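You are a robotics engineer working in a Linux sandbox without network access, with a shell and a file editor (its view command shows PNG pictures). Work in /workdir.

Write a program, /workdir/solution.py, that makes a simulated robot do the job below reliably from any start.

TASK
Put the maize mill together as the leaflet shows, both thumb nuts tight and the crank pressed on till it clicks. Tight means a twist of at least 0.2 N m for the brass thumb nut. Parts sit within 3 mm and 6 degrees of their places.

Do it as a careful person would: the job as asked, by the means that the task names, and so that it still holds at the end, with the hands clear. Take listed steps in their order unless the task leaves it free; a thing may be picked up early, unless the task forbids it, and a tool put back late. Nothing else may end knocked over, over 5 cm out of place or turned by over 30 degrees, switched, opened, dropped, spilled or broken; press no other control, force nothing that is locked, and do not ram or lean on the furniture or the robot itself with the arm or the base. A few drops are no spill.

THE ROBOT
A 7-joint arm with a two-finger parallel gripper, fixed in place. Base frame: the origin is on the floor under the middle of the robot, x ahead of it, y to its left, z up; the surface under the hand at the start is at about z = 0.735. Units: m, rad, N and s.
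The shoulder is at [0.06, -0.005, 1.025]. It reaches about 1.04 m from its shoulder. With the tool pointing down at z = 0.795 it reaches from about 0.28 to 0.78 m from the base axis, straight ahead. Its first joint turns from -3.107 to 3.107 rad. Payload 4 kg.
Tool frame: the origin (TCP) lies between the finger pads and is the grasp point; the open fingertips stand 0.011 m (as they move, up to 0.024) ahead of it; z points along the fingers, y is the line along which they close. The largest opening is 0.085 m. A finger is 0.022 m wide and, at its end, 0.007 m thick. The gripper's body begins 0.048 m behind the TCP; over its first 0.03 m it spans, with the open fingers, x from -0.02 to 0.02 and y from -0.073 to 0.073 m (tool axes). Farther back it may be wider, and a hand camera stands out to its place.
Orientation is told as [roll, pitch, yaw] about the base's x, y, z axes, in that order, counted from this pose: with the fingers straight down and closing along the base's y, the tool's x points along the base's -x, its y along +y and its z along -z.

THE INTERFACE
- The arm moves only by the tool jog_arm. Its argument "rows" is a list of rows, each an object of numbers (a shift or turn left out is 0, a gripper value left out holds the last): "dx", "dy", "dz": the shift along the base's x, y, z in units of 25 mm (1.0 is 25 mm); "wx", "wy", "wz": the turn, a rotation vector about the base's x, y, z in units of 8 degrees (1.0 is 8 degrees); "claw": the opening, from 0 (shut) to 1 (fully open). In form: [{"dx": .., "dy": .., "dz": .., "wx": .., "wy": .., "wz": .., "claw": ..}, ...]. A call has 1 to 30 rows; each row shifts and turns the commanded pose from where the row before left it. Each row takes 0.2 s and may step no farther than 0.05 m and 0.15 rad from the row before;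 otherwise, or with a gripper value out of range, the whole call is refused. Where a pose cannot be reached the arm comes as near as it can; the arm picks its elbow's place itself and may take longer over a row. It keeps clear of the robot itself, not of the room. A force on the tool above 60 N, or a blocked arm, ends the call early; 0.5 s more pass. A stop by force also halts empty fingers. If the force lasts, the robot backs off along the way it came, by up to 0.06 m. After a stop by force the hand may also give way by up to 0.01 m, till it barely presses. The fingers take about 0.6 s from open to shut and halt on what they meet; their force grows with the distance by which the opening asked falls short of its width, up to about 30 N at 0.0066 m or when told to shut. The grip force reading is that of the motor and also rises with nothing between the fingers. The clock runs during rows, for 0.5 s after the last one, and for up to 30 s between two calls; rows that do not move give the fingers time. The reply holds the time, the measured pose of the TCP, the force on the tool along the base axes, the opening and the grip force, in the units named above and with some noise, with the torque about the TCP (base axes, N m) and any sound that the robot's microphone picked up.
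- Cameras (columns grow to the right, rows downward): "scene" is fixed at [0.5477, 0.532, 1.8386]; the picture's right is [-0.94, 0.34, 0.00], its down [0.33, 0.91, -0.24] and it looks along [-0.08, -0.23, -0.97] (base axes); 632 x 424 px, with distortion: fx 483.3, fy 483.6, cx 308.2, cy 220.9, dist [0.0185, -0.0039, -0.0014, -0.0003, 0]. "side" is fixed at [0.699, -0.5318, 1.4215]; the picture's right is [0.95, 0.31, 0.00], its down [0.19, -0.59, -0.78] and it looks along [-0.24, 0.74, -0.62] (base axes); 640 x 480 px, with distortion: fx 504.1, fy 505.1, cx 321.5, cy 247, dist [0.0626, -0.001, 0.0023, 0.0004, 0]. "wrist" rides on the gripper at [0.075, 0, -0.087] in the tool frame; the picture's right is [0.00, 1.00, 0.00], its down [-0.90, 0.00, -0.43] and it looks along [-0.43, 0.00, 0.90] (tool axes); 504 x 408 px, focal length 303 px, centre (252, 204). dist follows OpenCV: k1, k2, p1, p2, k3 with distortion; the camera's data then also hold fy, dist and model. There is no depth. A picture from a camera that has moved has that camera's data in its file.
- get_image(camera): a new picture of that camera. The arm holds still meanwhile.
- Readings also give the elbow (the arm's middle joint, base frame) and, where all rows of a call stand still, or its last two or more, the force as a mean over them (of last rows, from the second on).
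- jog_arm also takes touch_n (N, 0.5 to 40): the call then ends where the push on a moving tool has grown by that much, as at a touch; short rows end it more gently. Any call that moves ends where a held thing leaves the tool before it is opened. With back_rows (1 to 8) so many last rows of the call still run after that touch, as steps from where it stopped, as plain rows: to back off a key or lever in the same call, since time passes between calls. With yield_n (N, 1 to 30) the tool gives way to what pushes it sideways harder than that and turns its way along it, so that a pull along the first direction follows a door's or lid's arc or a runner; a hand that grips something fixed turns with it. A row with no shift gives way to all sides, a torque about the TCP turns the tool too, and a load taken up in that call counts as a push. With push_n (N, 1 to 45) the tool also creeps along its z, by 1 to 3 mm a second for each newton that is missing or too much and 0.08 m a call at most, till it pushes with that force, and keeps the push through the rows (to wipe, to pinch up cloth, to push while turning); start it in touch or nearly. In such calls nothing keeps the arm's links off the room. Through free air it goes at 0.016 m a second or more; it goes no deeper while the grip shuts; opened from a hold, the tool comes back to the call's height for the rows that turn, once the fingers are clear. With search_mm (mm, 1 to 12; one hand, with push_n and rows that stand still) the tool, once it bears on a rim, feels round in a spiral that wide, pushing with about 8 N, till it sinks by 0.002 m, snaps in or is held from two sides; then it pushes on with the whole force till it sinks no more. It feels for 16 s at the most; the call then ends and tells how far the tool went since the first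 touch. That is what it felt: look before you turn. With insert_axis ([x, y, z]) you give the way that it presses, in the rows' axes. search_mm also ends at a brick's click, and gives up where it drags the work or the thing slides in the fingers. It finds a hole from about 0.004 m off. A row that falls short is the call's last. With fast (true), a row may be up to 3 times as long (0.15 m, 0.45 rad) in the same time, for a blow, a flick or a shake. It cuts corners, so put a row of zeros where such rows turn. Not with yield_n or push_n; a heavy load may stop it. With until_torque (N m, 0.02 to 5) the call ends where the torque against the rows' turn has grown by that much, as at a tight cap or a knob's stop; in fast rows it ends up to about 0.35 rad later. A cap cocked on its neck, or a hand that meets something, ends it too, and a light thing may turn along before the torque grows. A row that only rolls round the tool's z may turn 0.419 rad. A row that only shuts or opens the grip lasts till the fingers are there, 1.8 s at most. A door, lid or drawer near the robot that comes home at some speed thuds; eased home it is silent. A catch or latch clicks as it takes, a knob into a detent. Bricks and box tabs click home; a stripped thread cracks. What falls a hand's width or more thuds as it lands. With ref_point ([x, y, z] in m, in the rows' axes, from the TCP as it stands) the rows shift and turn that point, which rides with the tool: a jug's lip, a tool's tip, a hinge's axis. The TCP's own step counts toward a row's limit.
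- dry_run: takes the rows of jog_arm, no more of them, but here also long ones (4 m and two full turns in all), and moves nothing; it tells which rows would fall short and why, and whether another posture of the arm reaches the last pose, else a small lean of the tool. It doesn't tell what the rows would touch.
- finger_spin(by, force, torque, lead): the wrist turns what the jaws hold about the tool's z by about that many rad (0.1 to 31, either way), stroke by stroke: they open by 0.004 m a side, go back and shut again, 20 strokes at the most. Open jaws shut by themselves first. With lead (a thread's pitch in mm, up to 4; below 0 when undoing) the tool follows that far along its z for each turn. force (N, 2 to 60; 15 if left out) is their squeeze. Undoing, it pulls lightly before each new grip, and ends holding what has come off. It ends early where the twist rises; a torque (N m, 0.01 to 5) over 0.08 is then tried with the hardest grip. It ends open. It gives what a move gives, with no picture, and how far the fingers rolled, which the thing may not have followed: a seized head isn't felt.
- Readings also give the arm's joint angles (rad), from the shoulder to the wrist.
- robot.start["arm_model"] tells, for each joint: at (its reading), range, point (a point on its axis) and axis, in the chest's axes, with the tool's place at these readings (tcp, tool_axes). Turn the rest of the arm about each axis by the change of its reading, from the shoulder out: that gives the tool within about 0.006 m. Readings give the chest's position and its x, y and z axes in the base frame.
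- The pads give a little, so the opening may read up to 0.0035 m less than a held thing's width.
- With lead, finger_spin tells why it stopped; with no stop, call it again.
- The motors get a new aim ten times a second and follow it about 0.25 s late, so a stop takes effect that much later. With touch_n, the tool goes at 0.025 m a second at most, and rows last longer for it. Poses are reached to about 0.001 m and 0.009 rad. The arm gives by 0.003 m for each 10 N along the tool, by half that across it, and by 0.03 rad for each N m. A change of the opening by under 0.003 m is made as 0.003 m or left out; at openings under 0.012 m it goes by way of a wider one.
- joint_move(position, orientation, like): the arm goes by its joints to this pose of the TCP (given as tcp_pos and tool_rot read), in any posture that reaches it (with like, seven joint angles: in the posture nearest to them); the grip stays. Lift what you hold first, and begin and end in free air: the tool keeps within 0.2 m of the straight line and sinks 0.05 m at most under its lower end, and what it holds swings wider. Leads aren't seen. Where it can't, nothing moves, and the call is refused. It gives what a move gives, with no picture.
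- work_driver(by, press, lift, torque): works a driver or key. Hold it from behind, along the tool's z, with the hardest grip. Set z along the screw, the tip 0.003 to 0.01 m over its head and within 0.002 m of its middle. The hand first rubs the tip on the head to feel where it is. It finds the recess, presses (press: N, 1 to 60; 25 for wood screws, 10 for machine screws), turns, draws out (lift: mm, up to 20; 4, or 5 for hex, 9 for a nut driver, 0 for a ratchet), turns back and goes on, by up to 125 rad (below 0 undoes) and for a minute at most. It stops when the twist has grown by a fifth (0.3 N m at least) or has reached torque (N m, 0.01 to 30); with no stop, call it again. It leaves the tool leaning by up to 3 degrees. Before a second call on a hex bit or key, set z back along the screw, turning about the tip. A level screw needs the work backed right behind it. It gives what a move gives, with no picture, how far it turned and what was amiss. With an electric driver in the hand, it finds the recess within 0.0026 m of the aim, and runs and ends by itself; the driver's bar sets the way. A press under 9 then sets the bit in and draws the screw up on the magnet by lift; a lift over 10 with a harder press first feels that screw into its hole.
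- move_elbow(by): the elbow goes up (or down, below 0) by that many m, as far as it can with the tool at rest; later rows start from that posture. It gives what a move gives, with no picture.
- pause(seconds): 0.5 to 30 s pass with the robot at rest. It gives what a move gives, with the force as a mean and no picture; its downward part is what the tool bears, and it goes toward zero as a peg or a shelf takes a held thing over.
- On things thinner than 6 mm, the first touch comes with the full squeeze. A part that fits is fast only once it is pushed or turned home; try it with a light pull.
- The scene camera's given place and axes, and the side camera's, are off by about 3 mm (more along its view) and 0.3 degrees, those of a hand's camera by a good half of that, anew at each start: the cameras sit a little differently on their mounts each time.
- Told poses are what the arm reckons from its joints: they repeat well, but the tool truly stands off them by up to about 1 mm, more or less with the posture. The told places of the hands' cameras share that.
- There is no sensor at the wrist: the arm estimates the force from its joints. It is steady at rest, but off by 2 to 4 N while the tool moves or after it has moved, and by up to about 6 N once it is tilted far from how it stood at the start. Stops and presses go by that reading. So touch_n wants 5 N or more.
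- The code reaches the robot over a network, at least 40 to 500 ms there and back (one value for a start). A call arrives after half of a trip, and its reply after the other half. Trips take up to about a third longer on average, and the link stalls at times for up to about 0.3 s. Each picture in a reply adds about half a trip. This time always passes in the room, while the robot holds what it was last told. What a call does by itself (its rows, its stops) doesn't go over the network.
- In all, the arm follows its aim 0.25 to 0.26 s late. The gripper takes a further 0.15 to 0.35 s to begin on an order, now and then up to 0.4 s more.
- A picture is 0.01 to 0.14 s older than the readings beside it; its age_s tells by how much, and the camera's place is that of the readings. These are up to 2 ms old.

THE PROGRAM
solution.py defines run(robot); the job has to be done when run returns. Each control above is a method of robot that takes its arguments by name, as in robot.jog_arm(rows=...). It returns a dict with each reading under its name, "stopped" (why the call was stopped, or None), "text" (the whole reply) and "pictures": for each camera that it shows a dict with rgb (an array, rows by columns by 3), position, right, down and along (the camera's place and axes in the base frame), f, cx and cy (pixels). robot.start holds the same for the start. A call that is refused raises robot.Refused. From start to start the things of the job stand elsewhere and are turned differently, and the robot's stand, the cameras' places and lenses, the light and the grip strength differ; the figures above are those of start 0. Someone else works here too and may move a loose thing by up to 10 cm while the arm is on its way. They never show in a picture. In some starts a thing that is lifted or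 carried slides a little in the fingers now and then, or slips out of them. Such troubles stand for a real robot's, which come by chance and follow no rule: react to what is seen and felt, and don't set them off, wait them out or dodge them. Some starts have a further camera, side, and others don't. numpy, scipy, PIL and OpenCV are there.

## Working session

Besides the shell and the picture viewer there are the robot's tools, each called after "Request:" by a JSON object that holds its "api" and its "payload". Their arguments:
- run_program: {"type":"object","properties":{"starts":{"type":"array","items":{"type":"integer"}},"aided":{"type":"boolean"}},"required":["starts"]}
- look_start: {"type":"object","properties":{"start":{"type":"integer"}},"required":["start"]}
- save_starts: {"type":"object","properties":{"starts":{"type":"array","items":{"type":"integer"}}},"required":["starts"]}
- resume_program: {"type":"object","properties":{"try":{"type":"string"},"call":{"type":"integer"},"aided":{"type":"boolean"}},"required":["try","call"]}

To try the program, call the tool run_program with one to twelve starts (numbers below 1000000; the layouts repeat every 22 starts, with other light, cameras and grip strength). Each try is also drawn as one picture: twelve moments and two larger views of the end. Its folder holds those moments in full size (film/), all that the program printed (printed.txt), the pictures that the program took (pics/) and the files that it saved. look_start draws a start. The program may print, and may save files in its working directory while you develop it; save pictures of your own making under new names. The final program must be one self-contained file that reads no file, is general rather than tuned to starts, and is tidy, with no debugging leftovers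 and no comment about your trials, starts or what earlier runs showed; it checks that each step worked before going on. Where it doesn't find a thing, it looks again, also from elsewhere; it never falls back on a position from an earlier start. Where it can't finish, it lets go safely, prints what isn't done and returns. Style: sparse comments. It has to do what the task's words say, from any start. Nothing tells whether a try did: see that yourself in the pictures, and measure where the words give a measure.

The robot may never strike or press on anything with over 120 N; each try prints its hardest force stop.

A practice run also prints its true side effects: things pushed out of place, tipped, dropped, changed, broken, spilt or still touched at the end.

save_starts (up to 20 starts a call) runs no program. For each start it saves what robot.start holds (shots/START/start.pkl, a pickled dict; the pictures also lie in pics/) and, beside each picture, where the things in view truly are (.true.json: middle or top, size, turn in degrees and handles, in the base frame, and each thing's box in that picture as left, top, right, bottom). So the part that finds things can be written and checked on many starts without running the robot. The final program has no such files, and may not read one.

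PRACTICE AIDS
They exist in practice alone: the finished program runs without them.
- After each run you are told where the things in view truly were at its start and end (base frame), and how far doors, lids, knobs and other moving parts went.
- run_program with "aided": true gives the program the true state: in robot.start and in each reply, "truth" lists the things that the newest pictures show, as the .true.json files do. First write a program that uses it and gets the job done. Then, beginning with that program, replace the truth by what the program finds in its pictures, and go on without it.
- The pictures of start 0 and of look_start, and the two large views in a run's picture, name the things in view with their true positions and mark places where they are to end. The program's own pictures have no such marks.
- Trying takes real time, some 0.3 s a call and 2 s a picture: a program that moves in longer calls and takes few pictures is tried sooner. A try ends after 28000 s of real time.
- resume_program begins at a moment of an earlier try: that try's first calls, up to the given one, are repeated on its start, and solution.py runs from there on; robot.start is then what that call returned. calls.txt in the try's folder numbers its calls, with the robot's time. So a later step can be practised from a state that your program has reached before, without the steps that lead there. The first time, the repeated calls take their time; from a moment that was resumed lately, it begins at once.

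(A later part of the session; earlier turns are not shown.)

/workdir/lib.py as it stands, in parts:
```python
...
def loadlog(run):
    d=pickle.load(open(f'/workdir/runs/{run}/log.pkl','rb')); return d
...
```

```bash
cd /workdir; cat src/35_find*; cat dev.py; cat build.sh q.sh nt.sh jh.py
```

```text
# ---------------------------------------------------------------- finding things

class Map:
    """A level grid onto which pictures are laid; its columns run along the frame's x."""

    def __init__(self, frame, half_x, half_y, cell):
        self.frame, self.cell = frame, cell
        self.size = np.ceil(np.array([half_x, half_y]) / cell / 4).astype(int) * 8

    def place(self, column, row, z):
        xy = (np.stack([column, row], -1) - (self.size - 1) / 2) * self.cell
        return put(self.frame, np.concatenate([xy, 0 * xy[..., :1]], -1)) * [1, 1, 0] + z * Z

    def lay(self, view, image, z):
        """The image as if all of it lay at height z, and where it has something to show."""
        coarse = np.meshgrid(*(np.arange(-4.5, n + 8, 8) for n in self.size))
        uv = np.clip(view.project(self.place(*coarse, z)), -2000, 3000).astype(np.float32)
        uv = cv2.resize(uv, None, fx=8, fy=8)[8:-8, 8:-8]
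        return cv2.remap(image, uv, None, cv2.INTER_LINEAR), cv2.remap(view.clear(), uv, None, cv2.INTER_NEAREST)

    def rise(self, views, shade, z, cap):
        """The mean gradient over the views of a colour measure, its size limited to cap."""
        total, count = 0, 0.5
        for view in views:
            laid, shown = self.lay(view, shade(view.rgb.astype(np.float32) + 8), z)
            shown = cv2.erode(shown, np.ones((5, 5)))
            laid = cv2.GaussianBlur(laid, (0, 0), 1)
            g = np.dstack([cv2.Scharr(laid, cv2.CV_32F, *d, scale=1 / 32) for d in ((1, 0), (0, 1))])
            total += g * (shown / np.sqrt((g * g).sum(2) + cap ** 2))[..., None]
            count += shown
        return total / np.sqrt(count)[..., None]

    def match(self, field, P, V):
        """For each cell: the sum over points P (from that cell) of the field along their vectors V."""
        at = P[:, :2] / self.cell
        half = np.ceil(np.abs(at).max(0)).astype(int) + 1
        kernel = np.zeros((2, 2 * half[1] + 1, 2 * half[0] + 1), np.float32)
        low = np.floor(at).astype(int)
        for corner in itertools.product((0, 1), (0, 1)):
            column, row = (low + corner + half).T
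            for k in (0, 1):
                np.add.at(kernel[k], (row, column), V[:, k] * (1 - np.abs(low + corner - at)).prod(1))
        return sum(cv2.filter2D(np.ascontiguousarray(field[..., k]), -1, kernel[k], borderType=cv2.BORDER_CONSTANT)
                   for k in (0, 1))

    def best(self, field, P, V, yaws, z):
        """The level pose at which points with vectors match the field best."""
        found = []
        for yaw in yaws:
            R = turn(Z * yaw)
            _, score, _, cell = cv2.minMaxLoc(self.match(field, P @ R.T, V @ R.T))
            found.append((score, pose(self.place(*cell, z), self.frame[:3, :3] @ R)))
        return max(found, key=lambda f: f[0])[1]


def find_board(views):
    """The board is yellower than the table. Its y points away from the robot."""
    grid = Map(pose(0.3 * X), 0.85, 1.05, 6 * MM)
    field = grid.rise(views, lambda c: np.clip(c[..., 1] / c[..., 0], 0, 1) * (c[..., 2] < 0.8 * c[..., 1] + 8),
                      BOARD_TOP, 0.006)
    top = BOARD.edge[:, 2] > -MM / 10
    P, V = BOARD.edge[top], np.cross(Z, BOARD.along[top])
    V = -V * np.sign((P * V).sum(1))[:, None]
    T = grid.best(field, P, V, np.arange(0, 180, 1.5) * DEG, BOARD_TOP)
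    return T if T[:3, 1] @ T[:3, 3] > 0 else T @ pose(R=turn(Z * np.pi))


def find_leaflet(views, board):
    """By its white lower edge behind the board; the pose's z runs up the sheet."""
    grid = Map(board @ pose(0.26 * Y), 0.75, 0.14, 3 * MM)
    field = grid.rise(views, lambda c: np.clip(c[..., 2] / c[..., 0], 0, 1), TABLE, 0.025)
    P = np.linspace(-X, X, 100) * LEAFLET_WIDTH / 2
    return grid.best(field, P, Y + 0 * P, np.arange(-25, 25, 1.0) * DEG, TABLE) @ pose(R=turn(-LEAFLET_LEAN * X))


def greenness(rgb):
    c = cv2.GaussianBlur(rgb.astype(np.float32), (0, 0), 0.6) + 4
    return np.clip((c[..., 1] / c[..., 0] - 1) / 0.12, 0, 1) * np.clip((c[..., 1] / c[..., 2] - 0.98) / 0.06, 0, 1)


def colour_match(kind, T, views):
    """From 0 to 1: how much of the part has its kind's colour, against the wood round it."""
    skin, middle = kind.shape.skin, put(T, kind.shape.middle)
    P = put(T, skin[::len(skin) // 200 + 1])
    around = middle + np.array([level(a) for a in steps(0, 2 * np.pi, 0.2)]) * (kind.shape.radius + 15 * MM)
    shares = []
    for view in views:
        own, wood = (sample(view.rgb, uv[sample(view.clear(), uv) > 0.9]) + 6.0
                     for uv in (view.project(P), view.project(around)))
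        wood = wood[(wood[:, 0] > wood[:, 1]) & (wood[:, 1] > 1.1 * wood[:, 2])]
        if len(own) > len(P) / 2 and len(wood) > 5:
            r, g, b = (own / np.median(wood, axis=0)).T
            shares.append(np.mean({'green': own[:, 1] > 1.05 * own[:, 0], 'brass': b < 0.75 * g, 'dark': g < 0.5,
                                   'pale': (b > 1.3 * r) & (own[:, 1] < 1.1 * own[:, 0])}[kind.colour]))
    return min(np.mean(shares) / kind.coloured[0 if abs(T[2, 2]) > 0.5 else -1], 1) if shares else 0.5


def resting(shape, R):
    """The pose in which the shape, turned by R, rests with its middle over the origin."""
    return pose(-(R @ shape.middle) * [1, 1, 0] - Z * (shape.skin @ R[2]).min(), R)


class Search:
    """Looks for shapes over a stretch of the table, by how well all views agree on their edges."""
    LAYER = 3 * MM

    def __init__(self, views, frame, half_x, half_y, green):
        self.grid, self.views, self.layers = Map(frame, half_x, half_y, (3 if green else 1.6) * MM), views, {}
        self.fields = []
        for view in views:
            field = edge_field(np.dstack([100 * greenness(view.rgb)] * 2), 1) if green else view.field
            size = np.linalg.norm(field, axis=2, keepdims=True)
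            pixels = self.grid.cell * view.f[0] / (view.eye[2] - BOARD_TOP)
            field = cv2.GaussianBlur(field * size / (size ** 2 + 0.05 ** 2), (0, 0), 0.6 * pixels)
            c, s = level(-2 * heading(frame[:3, :3].T @ view.camera[:3, 0]))[:2]
            self.fields.append(field @ np.array([[c, -s], [-s, -c]], np.float32))

    def layer(self, k):
        if k not in self.layers:
            laid = [self.grid.lay(v, f, TABLE + k * self.LAYER) for v, f in zip(self.views, self.fields)]
            self.layers[k] = (sum(f * shown[..., None] for f, shown in laid)
                              / (sum(shown for _, shown in laid) + 0.7)[..., None]).astype(np.float16)
        return self.layers[k].astype(np.float32)

    def peaks(self, shape, rest, yaws, floors, count):
        """The likeliest poses; floors gives each height that it may rest at with the cells where it may."""
        P, D = shape.outline(put(inv(rest), Z))
        P, D = put(rest, P), D @ rest[:3, :3].T
        flat = np.abs(D[:, 2]) < 0.75
        P, angle = P[flat], np.arctan2(D[flat, 0], -D[flat, 1])
        k = np.round(P[:, 2] / self.LAYER).astype(int)
        main = [n for n in np.argsort(-np.bincount(k))[:3] if (k == n).mean() > 0.1]
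        scores, poses = [], []
        for yaw, (floor, allowed) in itertools.product(yaws, floors):
            R, V = turn(Z * yaw), np.c_[np.cos(2 * (angle + yaw)), np.sin(2 * (angle + yaw))]
            base = round((floor - TABLE) / self.LAYER)
            scores.append(allowed * sum(self.grid.match(self.layer(base + n), P[k == n] @ R.T, V[k == n]) for n in main))
            poses.append((floor, pose(R=self.grid.frame[:3, :3] @ R) @ rest))
        which, score = np.argmax(scores, axis=0), np.max(scores, axis=0)
        found = []
        for _ in range(count):
            _, top, _, cell = cv2.minMaxLoc(score)
            if top <= 0:
                break
            floor, T = poses[which[cell[::-1]]]
            found.append((top / np.isin(k, main).sum(), shifted(T, self.grid.place(*cell, floor))))
            cv2.circle(score, cell, int(max(0.4 * shape.radius, 0.012) / self.grid.cell), 0, -1)
        return found


def off_board(board, P):
    return (np.abs(put(inv(board), P)[..., :2]) - BOARD_SIZE / 2).max(-1)


def over_wood(board, P):
    """How far points are clear of the board and the table."""
    return np.minimum(np.maximum(off_board(board, P), P[..., 2] - BOARD_TOP), P[..., 2] - TABLE)


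def floor_under(board, P):
    return np.where(off_board(board, P) < 0, BOARD_TOP, TABLE)


def flattened(kind, T, board):
    """The nearest pose in which the part stands or lies flat."""
    R = T[:3, :3] @ turn(X * np.pi * (kind.flips and T[2, 2] < 0))
    angle = min(np.abs([0, 180 * kind.overturns, *kind.lying]), key=lambda a: abs(tilt(R) - a * DEG))
    R = swing(R[:, 2], level(heading(R[:, 2])) * np.sin(angle * DEG) + Z * np.cos(angle * DEG)) @ R
    if angle % 180 and kind.period:
        R = swing(R[:, 0], unit(np.cross(Z, R[:, 2])) * np.sign(np.cross(Z, R[:, 2]) @ R[:, 0])) @ R
    middle = put(T, kind.shape.middle)
    return shifted(resting(kind.shape, R), [*middle[:2], floor_under(board, middle)])


def leaning(kind, T, board):
    """Poses near T in which the part leans on the board's edge."""
    middle = put(T, kind.shape.middle)
    at = put(inv(board), middle)[:2]
    i = np.argmax(np.abs(at) - BOARD_SIZE / 2)
    poses = []
    for angle in kind.leaning if abs(off_board(board, middle)) < kind.shape.radius else ():
        R = turn(np.cross(Z, board[:3, i]) * np.sign(at[i]) * abs(angle) * DEG) @ upright(T)[:3, :3]
        U = shifted(resting(kind.shape, R), middle * [1, 1, 0])
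        skin = put(U, kind.shape.skin)
        poses.append(shifted(U, Z * (floor_under(board, skin) - skin[:, 2]).max()))
    return poses


def fit_resting(kind, T, views, board, others, wide):
    """The likeliest pose of a loose part near T. Its score counts how well the part could rest so."""
    shape, centre = kind.shape, put(T, kind.shape.middle)
    reaches = (6, 4, 3, 2, 1.3, 1)
    free = fit(shape, T, views, [4, 4, 3, 5, 5, 6], others, reaches)
    if wide and free.score < 0.7:
        starts = leaning(kind, T, board)
        if free.score > 0.3:
            starts += [turned(T, turn(12 * DEG * level(a)), centre) for a in steps(0, 2 * np.pi, 1.5)]
        if free.score > 0.25 and abs(T[2, 2]) < 0.5:
            starts += [free.T @ pose(Z * d) for d in (-0.012, 0.012)]
        tried = [fit(shape, U, views, [5, 5, 5, 12, 12, 10], others, reaches[1:5]) for U in starts]
        free = fit(shape, max([free, *tried], key=lambda f: f.score).T, views, [3, 3, 3, 8, 8, 8], others, reaches[3:])
    fits = [free] + [fit(shape, flattened(kind, U, board), views, [3, 3, 0.7, 0.2, 0.2, 5], others, reaches[2:])
                     for U in (free.T, T)[:1 + wide]]
    for found in fits:
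        gap = over_wood(board, put(found.T, shape.skin)).min() / MM
        found.score -= 0.04 * (found is free) + 0.02 * max(-gap - 2, min(gap - 2, 4), 0)
    return max(fits, key=lambda f: f.score)


def locate(kind, T, views, board, others=(), wide=False):
    """As fit_resting; a wide search also tries the part end for end."""
    fits = [fit_resting(kind, T, views, board, others, wide)]
    if wide and fits[0].score > 0.25 and not kind.flips and (kind.overturns or abs(T[2, 2]) < 0.3):
        fits.append(fit_resting(kind, fits[0].T @ kind.flip, views, board, others, wide))
        note('     cand ends', kind.name, [(round(float(f.score), 2), round(tilt(f.T) / DEG)) for f in fits])  #D
    return max(fits, key=lambda f: f.score + 0.06 * (f.T[2, 2] < -0.5))  # upside down, more edges have to be found


def by_lugs(T, views):
    """The ring's pose, turned to where its lugs are seen."""
    return max((fit(LUGS, T @ pose(R=turn(Z * a)), views, [0, 0, 0, 0, 0, 1.5], [(RING.shape, T @ pose(R=turn(Z * a)))], (1.3,))
                for a in np.arange(0, 180, 4) * DEG), key=lambda f: f.score).T


def overlap(kind, T, other, U):
    if norm(put(T, kind.shape.middle) - put(U, other.shape.middle)) > kind.shape.radius + other.shape.radius:
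        return False
    gaps = cKDTree(put(U, other.shape.skin)).query(put(T, kind.shape.skin))[0]
    return (gaps < 3 * MM).mean() > 0.06


def find_parts(views, wanted, board, leaflet, known, least):
    """Finds parts of the wanted kinds, apart from the known ones. Gives (kind, pose) for those of enough merit."""
    searches = {green: Search(views, board, 0.58, 0.3, green) for green in {k.colour == 'green' for k in wanted}}
    pool = []

    def off_leaflet(P):
        sheet = put(inv(leaflet), P * [1, 1, 0] + TABLE * Z)
        return (np.abs(sheet[..., 0]) > LEAFLET_WIDTH / 2 + 0.01) | (sheet[..., 2] < -0.005)

    def propose(kind, tilts, taken):
        search = searches[kind.colour == 'green']
        cells = search.grid.place(*np.meshgrid(*(np.arange(n) for n in search.grid.size)), TABLE)
        free = off_leaflet(cells)
        if taken:
            skins = cKDTree(np.vstack([put(U, k.shape.skin)[:, :2] for k, U in taken]))
            free &= skins.query(cells[..., :2], distance_upper_bound=0.006)[0] > 0.005
        beyond = off_board(board, cells)
        floors = [(BOARD_TOP, free & (beyond < 0.02)), (TABLE, free & (beyond > -0.01))]
        for angle in tilts:
            period = 2 * np.pi if angle and not (kind.flips and angle == 90) else np.pi if angle else kind.period
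            yaws = np.arange(0, period, min(0.009 / kind.shape.radius, 0.5)) if period else [0]
            rest = resting(kind.shape, turn(angle * DEG * X))
            for agreement, T in search.peaks(kind.shape, rest, yaws, floors, wanted.count(kind) + 4):
                if colour_match(kind, T, views) < 0.15 or any(overlap(kind, T, k, U) for k, U in taken):
                    continue
                found = locate(kind, T, views, board, wide=True)
                colour = colour_match(kind, found.T, views)
                merit = found.score + kind.faint * bool(angle) + 0.3 * (colour - 1) + 0.2 * (agreement - 0.3)
                pool.append((kind, found.T, merit * off_leaflet(put(found.T, kind.shape.middle))))
                note('     cand', kind.name, angle, agreement, found.score, colour, put(found.T, kind.shape.middle) / MM, tilt(found.T) / DEG)  #D

    def choose(enough):
        chosen = []
        for kind, T, merit in sorted(pool, key=lambda c: -c[2]):
            if (merit > enough and sum(k is kind for k, _ in chosen) < wanted.count(kind)
                    and not any(overlap(kind, T, k, U) or overlap(k, U, kind, T) for k, U in [*chosen, *known])):
                chosen.append((kind, T))
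                if enough < 0.6: note('found', kind.name, merit, put(T, kind.shape.middle), tilt(T) / DEG)  #D
        return chosen

    kinds = list(dict.fromkeys(wanted))
    for kind in kinds:
        propose(kind, [0], known)
    sure = choose(0.62)
    for kind in kinds:
        if sum(k is kind for k, _ in sure) < wanted.count(kind) or kind is CRANK:
            propose(kind, kind.lying + kind.leaning, known + [(k, U) for k, U in sure if k is not CRANK])
    return choose(least)


import pickle, time, os, json
NOTES = []
LOG = []
STATES = {}
FITS = []
KINDS = {k.name: k for k in list(globals().values()) if isinstance(k, Kind)}
RESUME = None
def note(*a):
    np.set_printoptions(precision=2, suppress=True, linewidth=200)
    NOTES.append(f'[{len(LOG)-1}] ' + ' '.join(f'{x:.2f}' if isinstance(x, float) else str(x).replace('\n', ' | ') for x in a))
def shape_name(s):
    return next((k.name for k in KINDS.values() if k.shape is s), None)
def keep(label, thing, found, views, others):
    d = np.r_[(put(found.T, 0 * X) - put(thing.T, 0 * X)) / MM, turn_of(found.T[:3, :3] @ thing.T[:3, :3].T) / DEG]
    note(f'  #{len(FITS)}', label, thing.kind.name, found.score, np.array(found.scores), found.count, 'moved', d)
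    FITS.append(dict(label=label, kind=thing.kind.name, T0=thing.T, T=found.T, others=[(shape_name(s), T) for s, T in others],
                     views=[(v.id, v.camera, v.tool, v.gap, [(shape_name(s), T) for s, T in v.load]) for v in views]))
class Rec:
    def __init__(s, robot):
        global RESUME
        s._r = robot; s.start = robot.start; s.Refused = robot.Refused
        if os.path.exists('/workdir/resume.json') and robot.start['clock'] > 0:
            for name in json.load(open('/workdir/resume.json')):
                old = pickle.load(open(f'/workdir/runs/{name}/log.pkl', 'rb'))
                for step, st in old['states'].items():
                    if abs(old['log'][st['call']][2].get('clock', -9) - robot.start['clock']) < 3 and norm(np.array(old['log'][st['call']][2]['tcp_pos']) - robot.start['tcp_pos']) < .002:
                        RESUME = dict(st, step=step, now=robot.start); LOG[:] = old['log'][:st['call'] + 1]; s.start = LOG[0][2]
                        STATES.update({k: v for k, v in old['states'].items() if k < step})
            assert RESUME
        else:
            s.keep('start', {}, robot.start)
    def keep(s, n, k, r):
        r = dict(r); r['pictures'] = {c: {a: b for a, b in p.items() if a != 'rgb'} for c, p in r.get('pictures', {}).items()}
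        LOG.append((n, k, r))
    def __getattr__(s, n):
        def f(**k):
            if n == 'jog_arm' and ARMED and len(k['rows']) > 8 and 'touch_n' not in k:
                i = RNG.integers(3, min(len(k['rows']) - 3, 18)); w = ARMED.pop()
                rows = [dict(r) for r in k['rows'][:i + 5]]; rows[i]['claw'] = min((w + .012) / FULL_GAP, 1)
                r = dict(s._r.jog_arm(rows=rows)); r['stopped'] = 'test drop'; s.keep(n, k, r); note('DROP at row', i, r['tcp_pos'])
                return r
            r = getattr(s._r, n)(**k); s.keep(n, k, r)
            if 'hear' in r['text'] or 'sound' in r['text']: note('SOUND', [l for l in r['text'].split('\n') if 'hear' in l or 'sound' in l])
            return r
        return f
def resumed(job):
    if RESUME is None: return False
    st = RESUME; arm = job.arm
    arm.mount, arm.offset = st['mount'], st['offset']; arm.read(st['now']); arm.aim = st['aim']
    job.world = World(arm.reach, st['board'], st.get('leaflet', st['board'] @ pose([0, .3, 0], turn(-X * .52)))); job.world.fixed = st['fixed']
    for n, T, f in st['things']:
        t = Thing(KINDS[n], T); t.fitted = f; job.world.things.append(t)
    job.lens = arm.look()
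    return True
def skip(job):
    step = len(ORDER) - len(job.todo)
    if RESUME is not None and step < RESUME['step']:
        job.todo.pop(0); return True
    arm = job.arm
    arm.jog([arm.aim])
    STATES[step] = dict(call=len(LOG) - 1, mount=arm.mount, offset=arm.offset.copy(), aim=arm.aim, board=job.world.board, leaflet=job.world.leaflet, fixed=job.world.fixed,
                        things=[(t.kind.name, t.T, t.fitted) for t in job.world.things])
    note('STEP', step, 'clock', arm.reply['clock'], 'cpu', time.process_time() - T_START)
    save()
    if os.path.exists('/workdir/stop_at') and step >= int(open('/workdir/stop_at').read()):
        job.todo.clear(); return True
    return False
def save():
    pickle.dump(dict(log=LOG, states=STATES, fits=FITS, first=RESUME['call'] if RESUME else 0), open('log.pkl', 'wb'))
    open('notes.txt', 'w').write('\n'.join(NOTES) + '\n')
ARMED = []
STRESS = json.load(open('/workdir/stress')) if os.path.exists('/workdir/stress') else {}
_lift, _begin = Job.lift, Job.begin
def lift(job):
    _lift(job)
    if STRESS and STATES and RNG.random() < STRESS['p']: ARMED[:] = [job.grip.width]
def begin(job):
    _begin(job)
    w, done = job.world, []
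    for kind, p in zip((NUT, RING, HOPPER, CUP), STRESS.get('prelude', ())):
        if RNG.random() > p: continue
        try:
            thing = w.one(kind)
            for stage in range(1 + kind.overturns):
                for _ in range(3):
                    move = w.plan(thing, kind.spare, [P @ kind.flip for P in w.roomy_places(thing, False)], .02) if stage else w.shift(thing, True)
                    note('PRELUDE', kind.name, stage, move and move.place[:3, 3])
                    if not move: break
                    if job.take(move):
                        job.lift(); job.set_down(move.place); break
            done.append(thing)
        except Trouble as t:
            note('PRELUDE failed', t); job.recover(kind, 0)
    if done:
        job.stand_clear(); views = job.sweep(w.board, SURVEYS[0])
        w.things = [t for t in w.things if t not in done]; job.survey(views)
Job.lift, Job.begin = lift, begin
_run = run
def run(robot):
    global T_START, RNG
    RNG = np.random.default_rng(int(abs(sum(robot.start['joint angles'])) * 1e4))
    T_START = time.process_time()
    try:
        _run(Rec(robot))
    except Exception:
        import traceback; note(traceback.format_exc()); print(traceback.format_exc()[-600:])
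    finally:
        note('cpu', time.process_time() - T_START)
        save()
cat src/[0-6]*.py dev.py > solution.py && python -c "import solution"
for r in "$@"; do echo "== $r $(grep -c PLAN runs/$r/notes.txt) plans; $(grep -E '\] cpu' runs/$r/notes.txt)"; grep -E 'TROUBLE|GIVEN|SOUND|searched|Traceback|Error' runs/$r/notes.txt | cut -c1-${W:-120}; done
# usage: nt.sh run [from-call] [to-call]
grep -v -e cand -e "] found" -e glance -e " still " -e " slid " runs/$1/notes.txt | awk -v a=${2:-0} -v b=${3:-99999} -F'[][]' '!/^\[/ || ($2>=a && $2<=b)' | sed 's/  */ /g' | cut -c1-${W:-200}
from lib import *
np.set_printoptions(precision=2,suppress=True,linewidth=200)
run,a,b=sys.argv[1],int(sys.argv[2]),int(sys.argv[3]); d=loadlog(run); R=Reach(d['log'][0][2])
for i,(n,k,r) in enumerate(d['log']):
    if a<=i<=b and 'joint angles' in r and (n!='jog_arm' or len(k['rows'])>2):
        T=tool_pose(r); w=R.wrist(T); print(i,n[:3],len(k.get('rows',())),T[:3,3],'lean',round(180-tilt(T)/DEG),'wr %.2f %.2f'%(norm(w[:2]),w[2]),'q',np.array(r['joint angles']),'nom',R.joints(T),'elb %.2f'%r['elbow'][2])
```

```bash
cd /workdir; cat lib.py st.py t_lost.py show.py; python jh.py 014_start116 0 14; python - <<'E'
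from lib import *
import glob
np.set_printoptions(precision=2,suppress=True,linewidth=200)
for p in sorted(glob.glob('runs/*/log.pkl')):
    run=p.split('/')[1]
    if run[:3] not in ('012','013','014'): continue
    d=loadlog(run); r=d['log'][0][2]
    print(run, np.array(r['tcp_pos']), np.array(r['joint angles']), np.array(r['elbow']))
    del d
E
```

```text
import glob,json,pickle,sys,time
from PIL import Image
for _f in sorted(glob.glob('/workdir/src/[0-7]*.py')): exec(compile(open(_f).read(),_f,'exec'))
def note(*a): pass
np.set_printoptions(precision=4,suppress=True,linewidth=160)
def loadpic(path):
    p=json.load(open(path[:-4]+'.json')); p['rgb']=np.array(Image.open(path).convert('RGB')); return p
def overlay(view,items,box=None,scale=4,g=0.7,hand=True,size=None):
    pts=[]
    for sh,T in items:
        P,D=view.seen(sh,T,[i for i in items if i[1] is not T],hand); pts.append(view.project(put(T,P)))
    uv=np.vstack(pts)
    if box is None:
        if not len(uv): uv=np.array([[0,0],view.size])
        c=(uv.min(0)+uv.max(0))/2; h=(uv.max(0)-uv.min(0)).max()/2+10; box=(c[0]-h,c[1]-h,c[0]+h,c[1]+h)
    if size: scale=size/(box[2]-box[0])
    M=np.array([[scale,0,-box[0]*scale],[0,scale,-box[1]*scale]],float)
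    im=cv2.warpAffine((255*(view.rgb/255)**g).astype('uint8'),M,(int(round((box[2]-box[0])*scale)),int(round((box[3]-box[1])*scale))),flags=cv2.INTER_CUBIC)
    for u in uv: cv2.circle(im,tuple(np.int32((u-box[:2])*scale*16)),16,(255,0,255),-1,cv2.LINE_AA,4)
    return im
def sheet(ims,out,cols=4):
    w=max(i.shape[1] for i in ims);h=max(i.shape[0] for i in ims)
    W=np.zeros((h*((len(ims)+cols-1)//cols),w*cols,3),'uint8')
    for i,im in enumerate(ims): W[h*(i//cols):h*(i//cols)+im.shape[0],w*(i%cols):w*(i%cols)+im.shape[1]]=im
    Image.fromarray(W).save(out)
def loadlog(run):
    d=pickle.load(open(f'/workdir/runs/{run}/log.pkl','rb')); return d
def campose(p): return pose(p['position'],Rotation.from_matrix(np.array([p[k] for k in ('right','down','along')]).T).as_matrix())
def pv(T): return np.r_[T[:3,3]/MM,turn_of(T[:3,:3])*1000].round(1)
def fk(start,q):
    m=start['arm_model']; chest=pose(start['chest position'],np.array(start['chest axes']).T)
    T=np.eye(4)
    for p,a,ang in zip(put(chest,m['point']),unit(np.array(m['axis'])@chest[:3,:3].T),np.array(q)-m['at']):
        R=turn(a*ang); T=T@pose(p-R@p,R)
    return T@chest@pose(m['tcp'],np.array(m['tool_axes']).T)
def runviews(run,upto=None,calibrate=True):
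    fs=sorted(glob.glob(f'/workdir/runs/{run}/pics/*_wrist.png'))[1:upto]
    vs=[View(loadpic(f),FULL_GAP) for f in fs]
    vs=[v.from_camera(v.camera,v.camera@inv(MOUNT)) for v in vs]
    if calibrate:
        a=Arm.__new__(Arm); vs=a.calibrate(vs)
    return vs
def runscene(run): return View(loadpic(f'/workdir/runs/{run}/pics/000_scene.png'))
from lib import *
KINDS={k.name:k for k in list(globals().values()) if isinstance(k,Kind)}
def jobat(run,step):
    d=loadlog(run); st=d['states'][step]
    j=Job.__new__(Job); j.world=World(Reach(d['log'][0][2]),st['board'],np.eye(4)); j.world.fixed=st['fixed']; j.load=None
    for n,T,f in st['things']:
        t=Thing(KINDS[n],T); t.fitted=f; j.world.things.append(t)
    return j
def desc(j,t):
    m=t.middle; b=put(inv(j.world.board),m); r=m-j.world.reach.shoulder
    return f"{t.kind.name:13s} mid {m.round(3)} board uv {(b[:2]*1000).round()} r {np.hypot(*r[:2]):.3f} tilt {tilt(t.T)/DEG:.0f} zaxis-vs-radial {wrap(heading(t.T[:3,2])-heading(r))/DEG:.0f} xaxis-vs-radial {wrap(heading(t.T[:3,0])-heading(r))/DEG:.0f}"
def topview(j,size=420,c=None,half=0.55):
    w=j.world; im=np.full((size,size,3),255,'uint8'); c=w.board[:2,3] if c is None else c[:2]
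    def px(P): return np.int32((np.c_[-(P[:,1]-c[1]),-(P[:,0]-c[0])]/half+1)*size/2)
    for P,col in [(w.fixed,(150,150,150))]+[(t.skin,(200,0,0) if not t.fitted else (0,0,200)) for t in w.things]:
        for u in px(P): cv2.circle(im,tuple(u),0,col,-1)
    cv2.line(im,tuple(px(np.array([[*c,0]]))[0]),tuple(px(w.reach.shoulder[None])[0]),(0,200,0))
    return im
if __name__=='__main__':
    ims=[]
    for a in sys.argv[1:]:
        run,step=a.split(':'); j=jobat('010_start'+run if run.isdigit() else run,int(step)); kind=ORDER[int(step)][0]
        for t in j.world.things:
            if t.kind is kind and not t.fitted: print(a,desc(j,t)); ims.append(topview(j,380,t.middle,.2)); cv2.putText(ims[-1],a,(3,15),0,.5,(0,0,0),1)
    print(j.world.reach.near,j.world.reach.far,j.world.reach.hand,j.world.reach.limit)
    sheet(ims,'v/a.png',4)
# usage: t_lost.py run step kind fit# ...   : redo the search for a lost part in the views of a stock fit
from st import *
from show import fitviews
import lib
def nt(*a):
    if a[0]=='found' or (a[0].strip()=='cand' and a[4]>.3): print(*[f'{x:.2f}' if isinstance(x,float) else x.round(3) if isinstance(x,np.ndarray) else x for x in a])
lib.note=nt
run,step,kind=sys.argv[1],int(sys.argv[2]),KINDS[sys.argv[3]]; d=loadlog(run); j=jobat(run,step); w=j.world
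for n in sys.argv[4:]:
    F=d['fits'][int(n)]; vs=fitviews(run,d,F); print('--',n,len(vs))
    known=[(KINDS[k],T) for k,T in F['others']+[(F['kind'],F['T0'])] if k!=kind.name]
    find_parts(vs,[kind],w.board,d['states'][step]['leaflet'],known,.4)
from lib import *
KINDS={k.name:k for k in list(globals().values()) if isinstance(k,Kind)}
def picfiles(run,d):
    fs=sorted(glob.glob(f'/workdir/runs/{run}/pics/*_wrist.png'),key=lambda f:int(f.split('/')[-1].split('_')[0]))
    ids=[i for i,(n,k,r) in enumerate(d['log']) if n=='get_image' and k['camera']=='wrist']
    return dict(zip(ids[::-1],fs[::-1]))
def fitviews(run,d,F):
    files=picfiles(run,d); out=[]
    for i,cam,tool,gap,load in F['views']:
        v=View(loadpic(files[i]),gap).from_camera(cam,tool); v.load=[(KINDS[n].shape,T) for n,T in load]; v.id=i; out.append(v)
    return out
def draw(v,shape,T,others,size=380,box=None,full=False):
    P,D=v.seen(shape,T,others); uv=v.project(put(T,P))
    if full or not len(uv): box=(0,-48,504,456)
    if box is None:
        c=(uv.min(0)+uv.max(0))/2; h=(uv.max(0)-uv.min(0)).max()/2+15; box=(c[0]-h,c[1]-h,c[0]+h,c[1]+h)
    s=size/(box[2]-box[0]); M=np.array([[s,0,-box[0]*s],[0,s,-box[1]*s]],float)
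    im=cv2.warpAffine((255*(v.rgb/255)**.7).astype('uint8'),M,(size,size),flags=cv2.INTER_CUBIC)
    for u in uv: cv2.circle(im,tuple(np.int32((u-box[:2])*s*16)),13,(255,0,255),-1,cv2.LINE_AA,4)
    return im
if __name__=='__main__':
    run=sys.argv[1]; d=loadlog(run); ims=[]
    for a in sys.argv[2:]:
        if a[0]=='p':
            i=int(a[1:]); files=picfiles(run,d); i=min(files,key=lambda j:abs(j-i))
            im=cv2.resize((255*(loadpic(files[i])['rgb']/255)**.7).astype('uint8'),(380,308),interpolation=cv2.INTER_AREA); cv2.putText(im,f'p{i}',(3,15),0,.5,(0,255,255),1); ims.append(im); continue
        n,_,w=a.rstrip('f').partition(':'); F=d['fits'][int(n)]; vs=fitviews(run,d,F)
        for v in ([vs[int(w)]] if w else vs):
            im=draw(v,KINDS[F['kind']].shape,F['T'],[(KINDS[k].shape,T) for k,T in F['others']],full=a.endswith('f'))
            cv2.putText(im,f"#{n} {F['label']} p{v.id}",(3,15),0,.5,(0,255,255),1); ims.append(im)
    sheet(ims,'v/a.png',4)
0 sta 0 [ 0.46 -0.03  1.08] lean 0 wr 0.40 0.37 q [ 2.14 -0.75  1.38  1.53  0.75  1.73  2.46] nom [-0.09  0.2   0.    1.51 -0.    1.42 -3.05] elb 1.34
2 jog 30 [0.5  0.28 1.02] lean 0 wr 0.51 0.30 q [ 3.06 -0.92  1.64  1.28  0.92  1.69 -0.37] nom [ 0.57  0.5   0.    1.27 -0.    1.36  0.28] elb 1.29
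3 jog 11 [0.5  0.28 1.02] lean 0 wr 0.51 0.30 q [ 3.06 -0.92  1.65  1.28  0.92  1.69 -0.37] nom [ 0.57  0.5   0.    1.27 -0.    1.36  0.27] elb 1.29
5 jog 9 [0.51 0.2  1.  ] lean 0 wr 0.49 0.28 q [ 2.86 -0.81  1.78  1.42  0.79  1.52 -1.03] nom [ 0.42  0.46  0.    1.42  0.    1.27 -0.42] elb 1.32
7 jog 9 [0.51 0.02 1.  ] lean 0 wr 0.44 0.28 q [ 2.37 -0.8   1.64  1.58  0.8   1.5  -0.75] nom [ 0.04  0.36  0.    1.57 -0.    1.2  -0.03] elb 1.32
9 jog 9 [ 0.51 -0.16  1.  ] lean 0 wr 0.47 0.28 q [ 2.05 -0.89  1.6   1.49  0.89  1.6  -0.39] nom [-0.35  0.43  0.    1.47 -0.    1.25  0.35] elb 1.29
11 jog 9 [ 0.51 -0.34  1.  ] lean 0 wr 0.56 0.28 q [ 1.94 -1.01  1.66  1.13  1.02  1.73  0.06] nom [-0.66  0.64  0.    1.11 -0.    1.4   0.66] elb 1.25
13 jog 7 [ 0.58 -0.34  1.  ] lean 25 wr 0.52 0.25 q [ 1.77 -1.08  1.51  1.38  1.12  1.28 -0.06] nom [-0.72  0.55  0.    1.36 -0.35  0.92  0.89] elb 1.23
012_start56 [ 0.1  -0.45  1.02] [-1.48  0.36  0.    1.5  -0.    1.28 -1.66] [ 0.07 -0.15  1.42]
012_start68 [0.32 0.33 1.08] [ 0.88  0.26 -0.02  1.44  0.01  1.44  2.24] [0.13 0.08 1.43]
013_start57 [-0.05  0.37  1.09] [ 1.35  0.24 -0.64  1.5   0.14  1.45  1.15] [0.09 0.09 1.43]
013_start58 [-0.02 -0.46  1.05] [-1.55  0.39  0.3   1.39 -0.12  1.39 -1.29] [ 0.06 -0.16  1.41]
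013_start59 [0.42 0.19 1.01] [-0.03  0.34 -0.69  1.64  0.23  1.25  2.44] [ 0.2  -0.01  1.42]
013_start61 [0.36 0.27 1.03] [ 0.6   0.24 -0.16  1.62  0.04  1.28  2.37] [0.14 0.05 1.43]
013_start62 [0.48 0.02 1.  ] [-0.77  0.75 -1.46  1.62  0.75  1.46  2.39] [ 0.26 -0.2   1.34]
013_start64 [0.44 0.14 1.08] [-0.39  0.41 -1.13  1.46  0.37  1.5   2.41] [ 0.21 -0.07  1.41]
013_start65 [0.09 0.45 1.07] [ 1.52  0.34  0.04  1.37 -0.01  1.43  1.66] [0.07 0.14 1.42]
013_start66 [0.28 0.33 1.04] [ 0.95  0.22 -0.02  1.62  0.01  1.31  2.17] [0.12 0.07 1.44]
013_start73 [0.03 0.37 1.09] [ 1.62  0.15 -0.01  1.55  0.    1.44  1.5 ] [0.06 0.06 1.44]
013_start75 [0.09 0.45 1.01] [ 1.45  0.37 -0.06  1.51  0.02  1.25  1.62] [0.08 0.15 1.42]
013_start78 [ 0.12 -0.36  1.1 ] [-1.41  0.12  0.    1.56  0.    1.47 -1.73] [ 0.06 -0.05  1.44]
013_start90 [0.2  0.45 1.04] [ 1.27  0.4   0.01  1.36 -0.01  1.38  1.88] [0.11 0.15 1.41]
014_start111 [ 0.42 -0.11  1.09] [ 0.2   0.17  0.63  1.57 -0.1   1.44 -2.71] [0.13 0.01 1.44]
014_start113 [ 0.52 -0.11  1.04] [ 0.26  0.45  0.78  1.4  -0.32  1.42 -2.61] [0.24 0.04 1.4 ]
014_start114 [0.29 0.36 1.06] [ 0.95  0.28 -0.07  1.49  0.02  1.37  2.12] [0.13 0.09 1.43]
014_start115 [0.43 0.28 1.05] [ 0.53  0.39 -0.16  1.36  0.06  1.39  2.44] [0.2  0.08 1.41]
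014_start116 [ 0.46 -0.03  1.08] [ 2.14 -0.75  1.38  1.53  0.75  1.73  2.46] [ 0.22 -0.23  1.34]
014_start118 [0.43 0.14 1.07] [-0.37  0.35 -1.03  1.51  0.3   1.45  2.48] [ 0.19 -0.06  1.42]
014_start120 [0.46 0.3  1.07] [ 0.53  0.45 -0.18  1.2   0.08  1.5   2.44] [0.22 0.09 1.4 ]
014_start121 [0.26 0.38 1.09] [ 1.14  0.28  0.06  1.39 -0.02  1.48  2.06] [0.11 0.1  1.43]
014_start123 [-0.03  0.37  1.09] [ 1.56  0.19 -0.29  1.52  0.05  1.45  1.29] [0.07 0.08 1.44]
014_start126 [ 0.49 -0.24  1.03] [-0.11  0.48  0.65  1.34 -0.29  1.41 -2.39] [ 0.26 -0.03  1.4 ]
014_start127 [ 0.46 -0.03  1.09] [ 2.16 -0.74  1.37  1.51  0.74  1.75  2.45] [ 0.23 -0.23  1.34]
014_start129 [0.45 0.18 1.06] [-0.13  0.39 -0.82  1.45  0.29  1.42  2.44] [ 0.21 -0.03  1.41]
```

```bash
cd /workdir; cat src/10_geom.py src/30_view.py | head -420
```

```text
"""Puts the maize mill together.

Parts are found by fitting their shapes to the edges in the wrist camera's pictures. Each
one gets a grip that is clear and in reach both where it lies and where it goes, is measured
again in the fingers, set in place under a force guard and checked by eye.
"""
import copy
import itertools
import re

import cv2
import numpy as np
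from numpy.linalg import inv
from scipy.spatial import cKDTree
from scipy.spatial.transform import Rotation

MM = 0.001
DEG = np.pi / 180
X, Y, Z = np.eye(3)
DOWN = np.diag([-1.0, 1.0, -1.0])


class Trouble(Exception):
    """A step did not work; it may be tried again."""


# ---------------------------------------------------------------- poses

def norm(v):
    return float(np.linalg.norm(v))


def unit(v):
    return v / (np.linalg.norm(v, axis=-1, keepdims=True) + 1e-12)


def wrap(a, period=2 * np.pi):
    return (a + period / 2) % period - period / 2


def turn(v):
    return cv2.Rodrigues(np.asarray(v, float))[0]


def turn_of(R):
    return Rotation.from_matrix(R).as_rotvec()


def swing(a, b):
    """The least turn that takes direction a to direction b."""
    c = np.cross(a, b)
    return turn(unit(c) * np.arctan2(norm(c), a @ b))


def heading(v):
    return float(np.arctan2(v[1], v[0]))


def level(a):
    return np.array([np.cos(a), np.sin(a), 0.0])


def pose(p=(0, 0, 0), R=None):
    T = np.eye(4)
    T[:3, 3] = p
    if R is not None:
        T[:3, :3] = R
    return T


def put(T, P):
    return np.asarray(P) @ T[:3, :3].T + T[:3, 3]


def shifted(T, d):
    return pose(T[:3, 3] + d, T[:3, :3])


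def turned(T, R, about):
    return pose(about + R @ (T[:3, 3] - about), R @ T[:3, :3])


def tilt(T):
    return float(np.arccos(np.clip(T[2, 2], -1, 1)))


def upright(T):
    return pose(T[:3, 3], swing(T[:3, 2], Z) @ T[:3, :3])


def steps(a, b, step):
    n = max(int(abs(b - a) / step), 1)
    return a + (b - a) * (np.arange(n) + 0.5) / n


# ---------------------------------------------------------------- shapes (given in mm)

class Lathe:
    """A closed (radius, height) profile turned about an upright axis at x."""

    def __init__(self, profile, x=0.0):
        self.a = np.array(profile, float) * MM
        self.b = np.roll(self.a, -1, axis=0)
        self.at = X * x * MM

    def inside(self, P):
        r, z = np.hypot(P[:, :1] - self.at[0], P[:, 1:2]), P[:, 2:]
        (r0, z0), (r1, z1) = self.a.T, self.b.T
        crossed = ((z0 > z) != (z1 > z)) & (r < r0 + (z - z0) * (r1 - r0) / (z1 - z0 + 1e-12))
        return crossed.sum(1) % 2 == 1

    def ring(self, r, z, step, least):
        a = steps(0, 2 * np.pi, min(step / max(r, 1e-6), 2 * np.pi / least))
        c, s = np.cos(a), np.sin(a)
        return np.c_[r * c, r * s, z + 0 * a] + self.at, np.c_[-s, c, 0 * a]

    def edges(self, step):
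        return [self.ring(r, z, step, 20) for r, z in self.a if r > 0]

    def flanks(self, step):
        """Rows of (x, radius, height, slope) along the outer sides."""
        return [(self.at[0], r0 + (z - z0) * (r1 - r0) / (z1 - z0), z, (r1 - r0) / (z1 - z0))
                for (r0, z0), (r1, z1) in zip(self.a, self.b) if z1 - z0 > 2.5 * MM
                for z in steps(z0, z1, step)]

    def skin(self, step):
        return np.vstack([self.ring(*(a + (b - a) * t), step, 8)[0] for a, b in zip(self.a, self.b)
                          if a[0] + b[0] > 0
                          for t in np.linspace(0, 1, int(norm(b - a) / step) + 2)[:-1]])

    def hits(self, P, D):
        """Distances along rays at which they cross the surface (nan where they don't)."""
        P = P - self.at
        (r0, z0), (r1, z1) = self.a.T, self.b.T
        pz, dz = P[:, 2:], D[:, 2:]
        pp, pd, dd = ((U[:, :2] * V[:, :2]).sum(1)[:, None] for U, V in ((P, P), (P, D), (D, D)))
        flat = np.abs(z1 - z0) < 1e-7
        k = (r1 - r0) / np.where(flat, 1, z1 - z0)
        m, n = r0 + k * (pz - z0), k * dz
        a, b = dd - n * n, pd - m * n
        with np.errstate(all='ignore'):
            root = np.sqrt(b * b - a * (pp - m * m))
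            out = []
            for t in ((-b - root) / a, (-b + root) / a):
                z = pz + t * dz
                out.append(np.where(~flat & ((z - z0) * (z - z1) <= 0), t, np.nan))
            t = (z0[flat] - pz) / dz
            r = np.sqrt(pp + 2 * pd * t + dd * t * t)
            out.append(np.where((r - r0[flat]) * (r - r1[flat]) <= 0, t, np.nan))
        return np.hstack(out)


class Block:
    def __init__(self, x0, x1, y0, y1, z0, z1):
        self.lo = np.minimum([x0, y0, z0], [x1, y1, z1]) * MM
        self.hi = np.maximum([x0, y0, z0], [x1, y1, z1]) * MM

    def inside(self, P):
        return ((P > self.lo) & (P < self.hi)).all(1)

    def edges(self, step):
        out = []
        for i in range(3):
            s = steps(self.lo[i], self.hi[i], step)
            j, k = (i + 1) % 3, (i + 2) % 3
            for u, v in itertools.product((self.lo[j], self.hi[j]), (self.lo[k], self.hi[k])):
                P = np.empty((len(s), 3))
                P[:, i], P[:, j], P[:, k] = s, u, v
                out.append((P, np.tile(np.eye(3)[i], (len(s), 1))))
        return out

    def flanks(self, step):
        return []

    def skin(self, step):
        axes = [np.linspace(a, b, int((b - a) / step) + 2) for a, b in zip(self.lo, self.hi)]
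        P = np.stack(np.meshgrid(*axes), -1).reshape(-1, 3)
        return P[(np.isclose(P, self.lo) | np.isclose(P, self.hi)).any(1)]

    def hits(self, P, D):
        a, b = (self.lo - P) / (D + 1e-12), (self.hi - P) / (D + 1e-12)
        t = np.c_[np.minimum(a, b).max(1), np.maximum(a, b).min(1)]
        return np.where((t[:, 0] < t[:, 1])[:, None], t, np.nan)


def tube(inner, outer, z0, z1, x=0.0):
    return Lathe([(inner, z0), (outer, z0), (outer, z1), (inner, z1)], x)


class Shape:
    """Solids less cuts, with points along its edges and over its skin."""

    def __init__(self, solids, cuts=(), step=2.0, crease=0.1):
        self.solids, self.cuts = solids, cuts
        P, T = (np.vstack(v) for v in zip(*[e for s in [*solids, *cuts] for e in s.edges(step * MM)]))
        u = unit(np.cross(T, [0.21, 0.33, 0.92]))
        v = np.cross(T, u)
        filled = np.mean([self.inside(P + 0.4 * MM * (np.cos(a) * u + np.sin(a) * v))
                          for a in steps(0, 2 * np.pi, 0.26)], axis=0)
        sharp = (np.abs(filled - 0.5) > crease) & (filled > 0) & (filled < 1)
        self.edge, self.along = P[sharp], T[sharp]
        self.flank = np.array([f for s in solids for f in s.flanks(step * MM)]).reshape(-1, 4)
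        self.skin = np.vstack([s.skin(4 * MM) for s in solids])
        self.middle = (self.skin.min(0) + self.skin.max(0)) / 2
        self.radius = np.linalg.norm(self.skin - self.middle, axis=1).max()

    def inside(self, P):
        within = np.any([s.inside(P) for s in self.solids], axis=0)
        for cut in self.cuts:
            within &= ~cut.inside(P)
        return within

    def above(self, z):
        """The shape with only those of its edges that lie over a height."""
        other, high = copy.copy(self), self.edge[:, 2] > z * MM
        other.edge, other.along, other.flank = self.edge[high], self.along[high], self.flank[:0]
        return other

    def hides(self, P, eye, slack=0.0):
        """Which of the points this shape hides from the eye."""
        D = unit(eye - P)
        off = self.middle - P
        along = (off * D).sum(1)
        near = ((off * off).sum(1) - along ** 2 < self.radius ** 2) & (along > -self.radius)
        hidden = np.zeros(len(P), bool)
        if near.any():
            P, D = P[near], D[near]
            t = np.hstack([s.hits(P, D) for s in self.solids])
            hit = (t > slack) & (t < np.linalg.norm(eye - P, axis=1)[:, None])
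            for cut in self.cuts:
                i, j = np.nonzero(hit)
                hit[i, j] = ~cut.inside(P[i] + D[i] * t[i, j, None])
            hidden[near] = hit.any(1)
        return hidden

    def outline(self, eye):
        """The edge and flank points seen from the eye, with their directions."""
        P, T = [self.edge], [self.along]
        x, r, z, k = self.flank.T
        cos = (r + k * (eye[2] - z)) / (np.hypot(eye[0] - x, eye[1]) + 1e-9)
        x, r, z, k, cos = (v[np.abs(cos) < 0.98] for v in (x, r, z, k, cos))
        for side in (-1, 1):
            a = np.arctan2(eye[1], eye[0] - x) + side * np.arccos(cos)
            P.append(np.c_[x + r * np.cos(a), r * np.sin(a), z])
            T.append(unit(np.c_[k * np.cos(a), k * np.sin(a), 1 + 0 * a]))
        P, T = np.vstack(P), np.vstack(T)
        seen = ~self.hides(P, eye, 0.6 * MM) & (np.abs((unit(eye - P) * T).sum(1)) < 0.95)
        return P[seen], T[seen]


# ---------------------------------------------------------------- pictures and fits

def sample(image, uv, how=cv2.INTER_LINEAR):
    uv = np.asarray(uv, np.float32)
    flat = uv.reshape(-1, 2)
    padded = np.zeros((-(-len(flat) // 256) * 256 or 256, 2), np.float32)
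    padded[:len(flat)] = flat
    out = cv2.remap(image, padded.reshape(-1, 256, 2), None, how)
    return out.reshape(len(padded), -1)[:len(flat)].reshape(uv.shape[:-1] + image.shape[2:])


def edge_field(image, blur):
    """Per pixel: edge contrast times the unit vector of twice the edge's normal angle."""
    smooth = cv2.GaussianBlur(image, (0, 0), blur)
    gx, gy = (cv2.Scharr(smooth, cv2.CV_32F, *d, scale=1 / 32) for d in ((1, 0), (0, 1)))
    xx, yy, xy = ((a * b).mean(2) for a, b in ((gx, gx), (gy, gy), (gx, gy)))
    light = cv2.GaussianBlur(image.mean(2), (0, 0), 5) + 25
    return np.dstack([xx - yy, 2 * xy]) / (np.sqrt(xx + yy + 1e-3) * light)[..., None]


class View:
    """A picture with its camera's pose; for the wrist camera also the tool's pose and opening."""
    FAINT = 0.03

    def __init__(self, picture, gap=None):
        self.rgb = np.asarray(picture['rgb'])
        told = np.array([picture[k] for k in ('right', 'down', 'along')], float).T
        self.camera = pose(picture['position'], Rotation.from_matrix(told).as_matrix())
        self.tool, self.gap, self.load = None, gap, []
        self.f = np.array([picture['f'], picture.get('fy', picture['f'])], float)
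        self.centre = np.array([picture['cx'], picture['cy']], float) - 0.5
        self.dist = np.array(picture.get('dist', np.zeros(5)), float)
        self.size = np.array(self.rgb.shape[1::-1])
        self.field = edge_field(self.rgb.astype(np.float32), 0.7)
        self.kept = {}

    @property
    def eye(self):
        return self.camera[:3, 3]

    def from_camera(self, camera, tool):
        other = copy.copy(self)
        other.camera, other.tool = camera, tool
        return other

    def holding(self, shape, hold):
        other = copy.copy(self)
        other.load = [(shape, self.tool @ hold)]
        return other

    def in_tool_frame(self):
        return self.from_camera(inv(self.tool) @ self.camera, np.eye(4))

    def project(self, P):
        Q = (np.asarray(P) - self.eye) @ self.camera[:3, :3]
        xy = Q[..., :2] / np.maximum(Q[..., 2:], 1e-3)
        if self.dist.any():
            k1, k2, p1, p2, _ = self.dist
            x, y = np.clip(xy[..., 0], -2, 2), np.clip(xy[..., 1], -2, 2)
            rr = x * x + y * y
            k = 1 + rr * (k1 + k2 * rr)
            xy = np.stack([x * k + 2 * p1 * x * y + p2 * (rr + 2 * x * x),
                           y * k + 2 * p2 * x * y + p1 * (rr + 2 * y * y)], -1)
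        return xy * self.f + self.centre

    def within(self, uv, margin=3):
        return ((uv > margin) & (uv < self.size - 1 - margin)).all(-1)

    def clear(self):
        """1 where the picture shows the room, 0 on the hand and the border."""
        if 'clear' not in self.kept:
            mask = np.zeros(self.rgb.shape[:2], np.float32)
            mask[2:-2, 2:-2] = 1
            for block in finger_shape(round(self.gap / MM)).solids if self.tool is not None else ():
                corners = put(self.tool, list(itertools.product(*zip(block.lo - MM, block.hi + MM))))
                cv2.fillConvexPoly(mask, cv2.convexHull(np.int32(np.clip(self.project(corners), -5000, 5000))), 0)
            self.kept['clear'] = mask
        return self.kept['clear']

    def seen(self, shape, T, others=(), hand=True):
        """The shape's outline at pose T, less what the hand and other things hide."""
        P, D = shape.outline(put(inv(T), self.eye))
        W = put(T, P)
        keep = self.within(self.project(W))
        if hand and self.tool is not None:
            others = [*others, *self.load, (finger_shape(round(self.gap / MM)), self.tool)]
        for other, U in others:
            back = inv(U)
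            keep[keep] = ~other.hides(put(back, W[keep]), put(back, self.eye), 0.3 * MM)
        return P[keep], D[keep]

    def normals(self, W, D):
        uv = self.project(W)
        d = unit(self.project(W + 1e-4 * D) - uv)
        n = np.stack([-d[..., 1], d[..., 0]], -1)
        return uv, n, np.stack([n[..., 0] ** 2 - n[..., 1] ** 2, 2 * n[..., 0] * n[..., 1]], -1)

    def nearest_edges(self, W, D, reach):
        """For each outline point: its normal, the offset to the likeliest edge, that edge's weight."""
        uv, n, double = self.normals(W, D)
        step = 0.5 if reach < 2 else 1.0
        d = step * np.arange(-int(2.5 * reach / step) - 1, int(2.5 * reach / step) + 2)
        s = (sample(self.field, uv[:, None] + d[:, None] * n[:, None], cv2.INTER_CUBIC) * double[:, None]).sum(2)
        s = np.maximum(s, 0)
        left, mid, right = s[:, :-2], s[:, 1:-1], s[:, 2:]
        at = d[1:-1] + step * 0.5 * (right - left) / np.maximum(2 * mid - left - right, 1e-9)
        weight = np.where((mid > left) & (mid >= right),
                          mid ** 2 / (mid ** 2 + self.FAINT ** 2) * np.exp(-0.5 * np.minimum((at / reach) ** 2, 50)), 0)
        best = np.arange(len(uv)), weight.argmax(1)
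        return n, np.where(weight[best] > 0, at[best], 0), weight[best]


def pixel_slopes(view, W, n, about):
    """How far points move along their image normals per shift and per turn about a point."""
    R = view.camera[:3, :3]
    Q = (W - view.eye) @ R
    g = (np.c_[n, -(n * Q[:, :2]).sum(1) / Q[:, 2]] * view.f[0] / Q[:, 2:]) @ R.T
    return np.c_[g, np.cross(W - about, g)]


class Fit:
    def __init__(self, T, score, scores, count, spread):
        self.T, self.score, self.scores, self.count, self.spread = T, score, scores, count, spread


def fit(shape, T0, views, loose, others=(), reaches=(3, 2, 1.3, 1), about=None, frame=None, start=None, hand=True):
    """Moves the shape till its outline lies on the pictures' edges.

    loose: how far it may stray from T0 along and about the axes of frame (mm and degrees),
    turning about its own point `about`.
    """
    about = shape.middle if about is None else about
    axes = np.kron(np.eye(2), np.eye(3) if frame is None else frame)
    prior = axes @ np.diag((np.array(loose) * np.repeat([MM, DEG], 3) + 1e-7) ** -2.0) @ axes.T
    T = T0 if start is None else start
    H = prior
    for k, reach in enumerate(reaches):
        if k % 2 == 0:
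            outlines = [(v, *v.seen(shape, T, others, hand)) for v in views]
        for _ in range(3):
            centre = put(T, about)
            strayed = np.r_[centre - put(T0, about), turn_of(T[:3, :3] @ T0[:3, :3].T)]
            H, g, weights = prior.copy(), -prior @ strayed, []
            for view, P, D in outlines:
                if len(P) < 8:
                    weights.append(np.zeros(0))
                    continue
                W = put(T, P)
                n, offset, weight = view.nearest_edges(W, D @ T[:3, :3].T, reach)
                J = pixel_slopes(view, W, n, centre)
                weights.append(weight)
                Jw = J.T * (weight / (2 * reach) ** 2)
                H += Jw @ J
                g += Jw @ offset
            move = np.linalg.solve(H, g)
            T = shifted(turned(T, turn(move[3:]), centre), move[:3])
    count = sum(len(w) for w in weights)
    return Fit(T, sum(w.sum() for w in weights) / (count + 10), [w.mean() if len(w) else np.nan for w in weights],
               count, np.linalg.inv(H))
```

```bash
cd /workdir; sh q.sh 014_start115 014_start118 014_start121 | cut -c1-110 | head -70
```

```text
== 014_start115 0 plans; [66] cpu 37.98
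[64] GIVEN UP the arm was stopped on its way
[66] GIVEN UP the arm was stopped on its way
== 014_start118 0 plans; [78] cpu 40.02
[71] GIVEN UP the arm was stopped on its way
== 014_start121 12 plans; [917] cpu 282.65
[191] TROUBLE the short pillar slipped out of the fingers
[233] TROUBLE the short pillar slipped out of the fingers
[279] TROUBLE the short pillar slipped out of the fingers
[457] TROUBLE the ring slipped out of the fingers
[552] TROUBLE the ring slipped out of the fingers
[601] TROUBLE no ring is to be seen
[649] TROUBLE no ring is to be seen
[686] TROUBLE the arm was stopped on its way
[734] TROUBLE no ring is to be seen
[782] TROUBLE no ring is to be seen
[830] TROUBLE no ring is to be seen
[878] TROUBLE no ring is to be seen
[915] TROUBLE the arm was stopped on its way
[915] GIVEN UP the arm was stopped on its way
```

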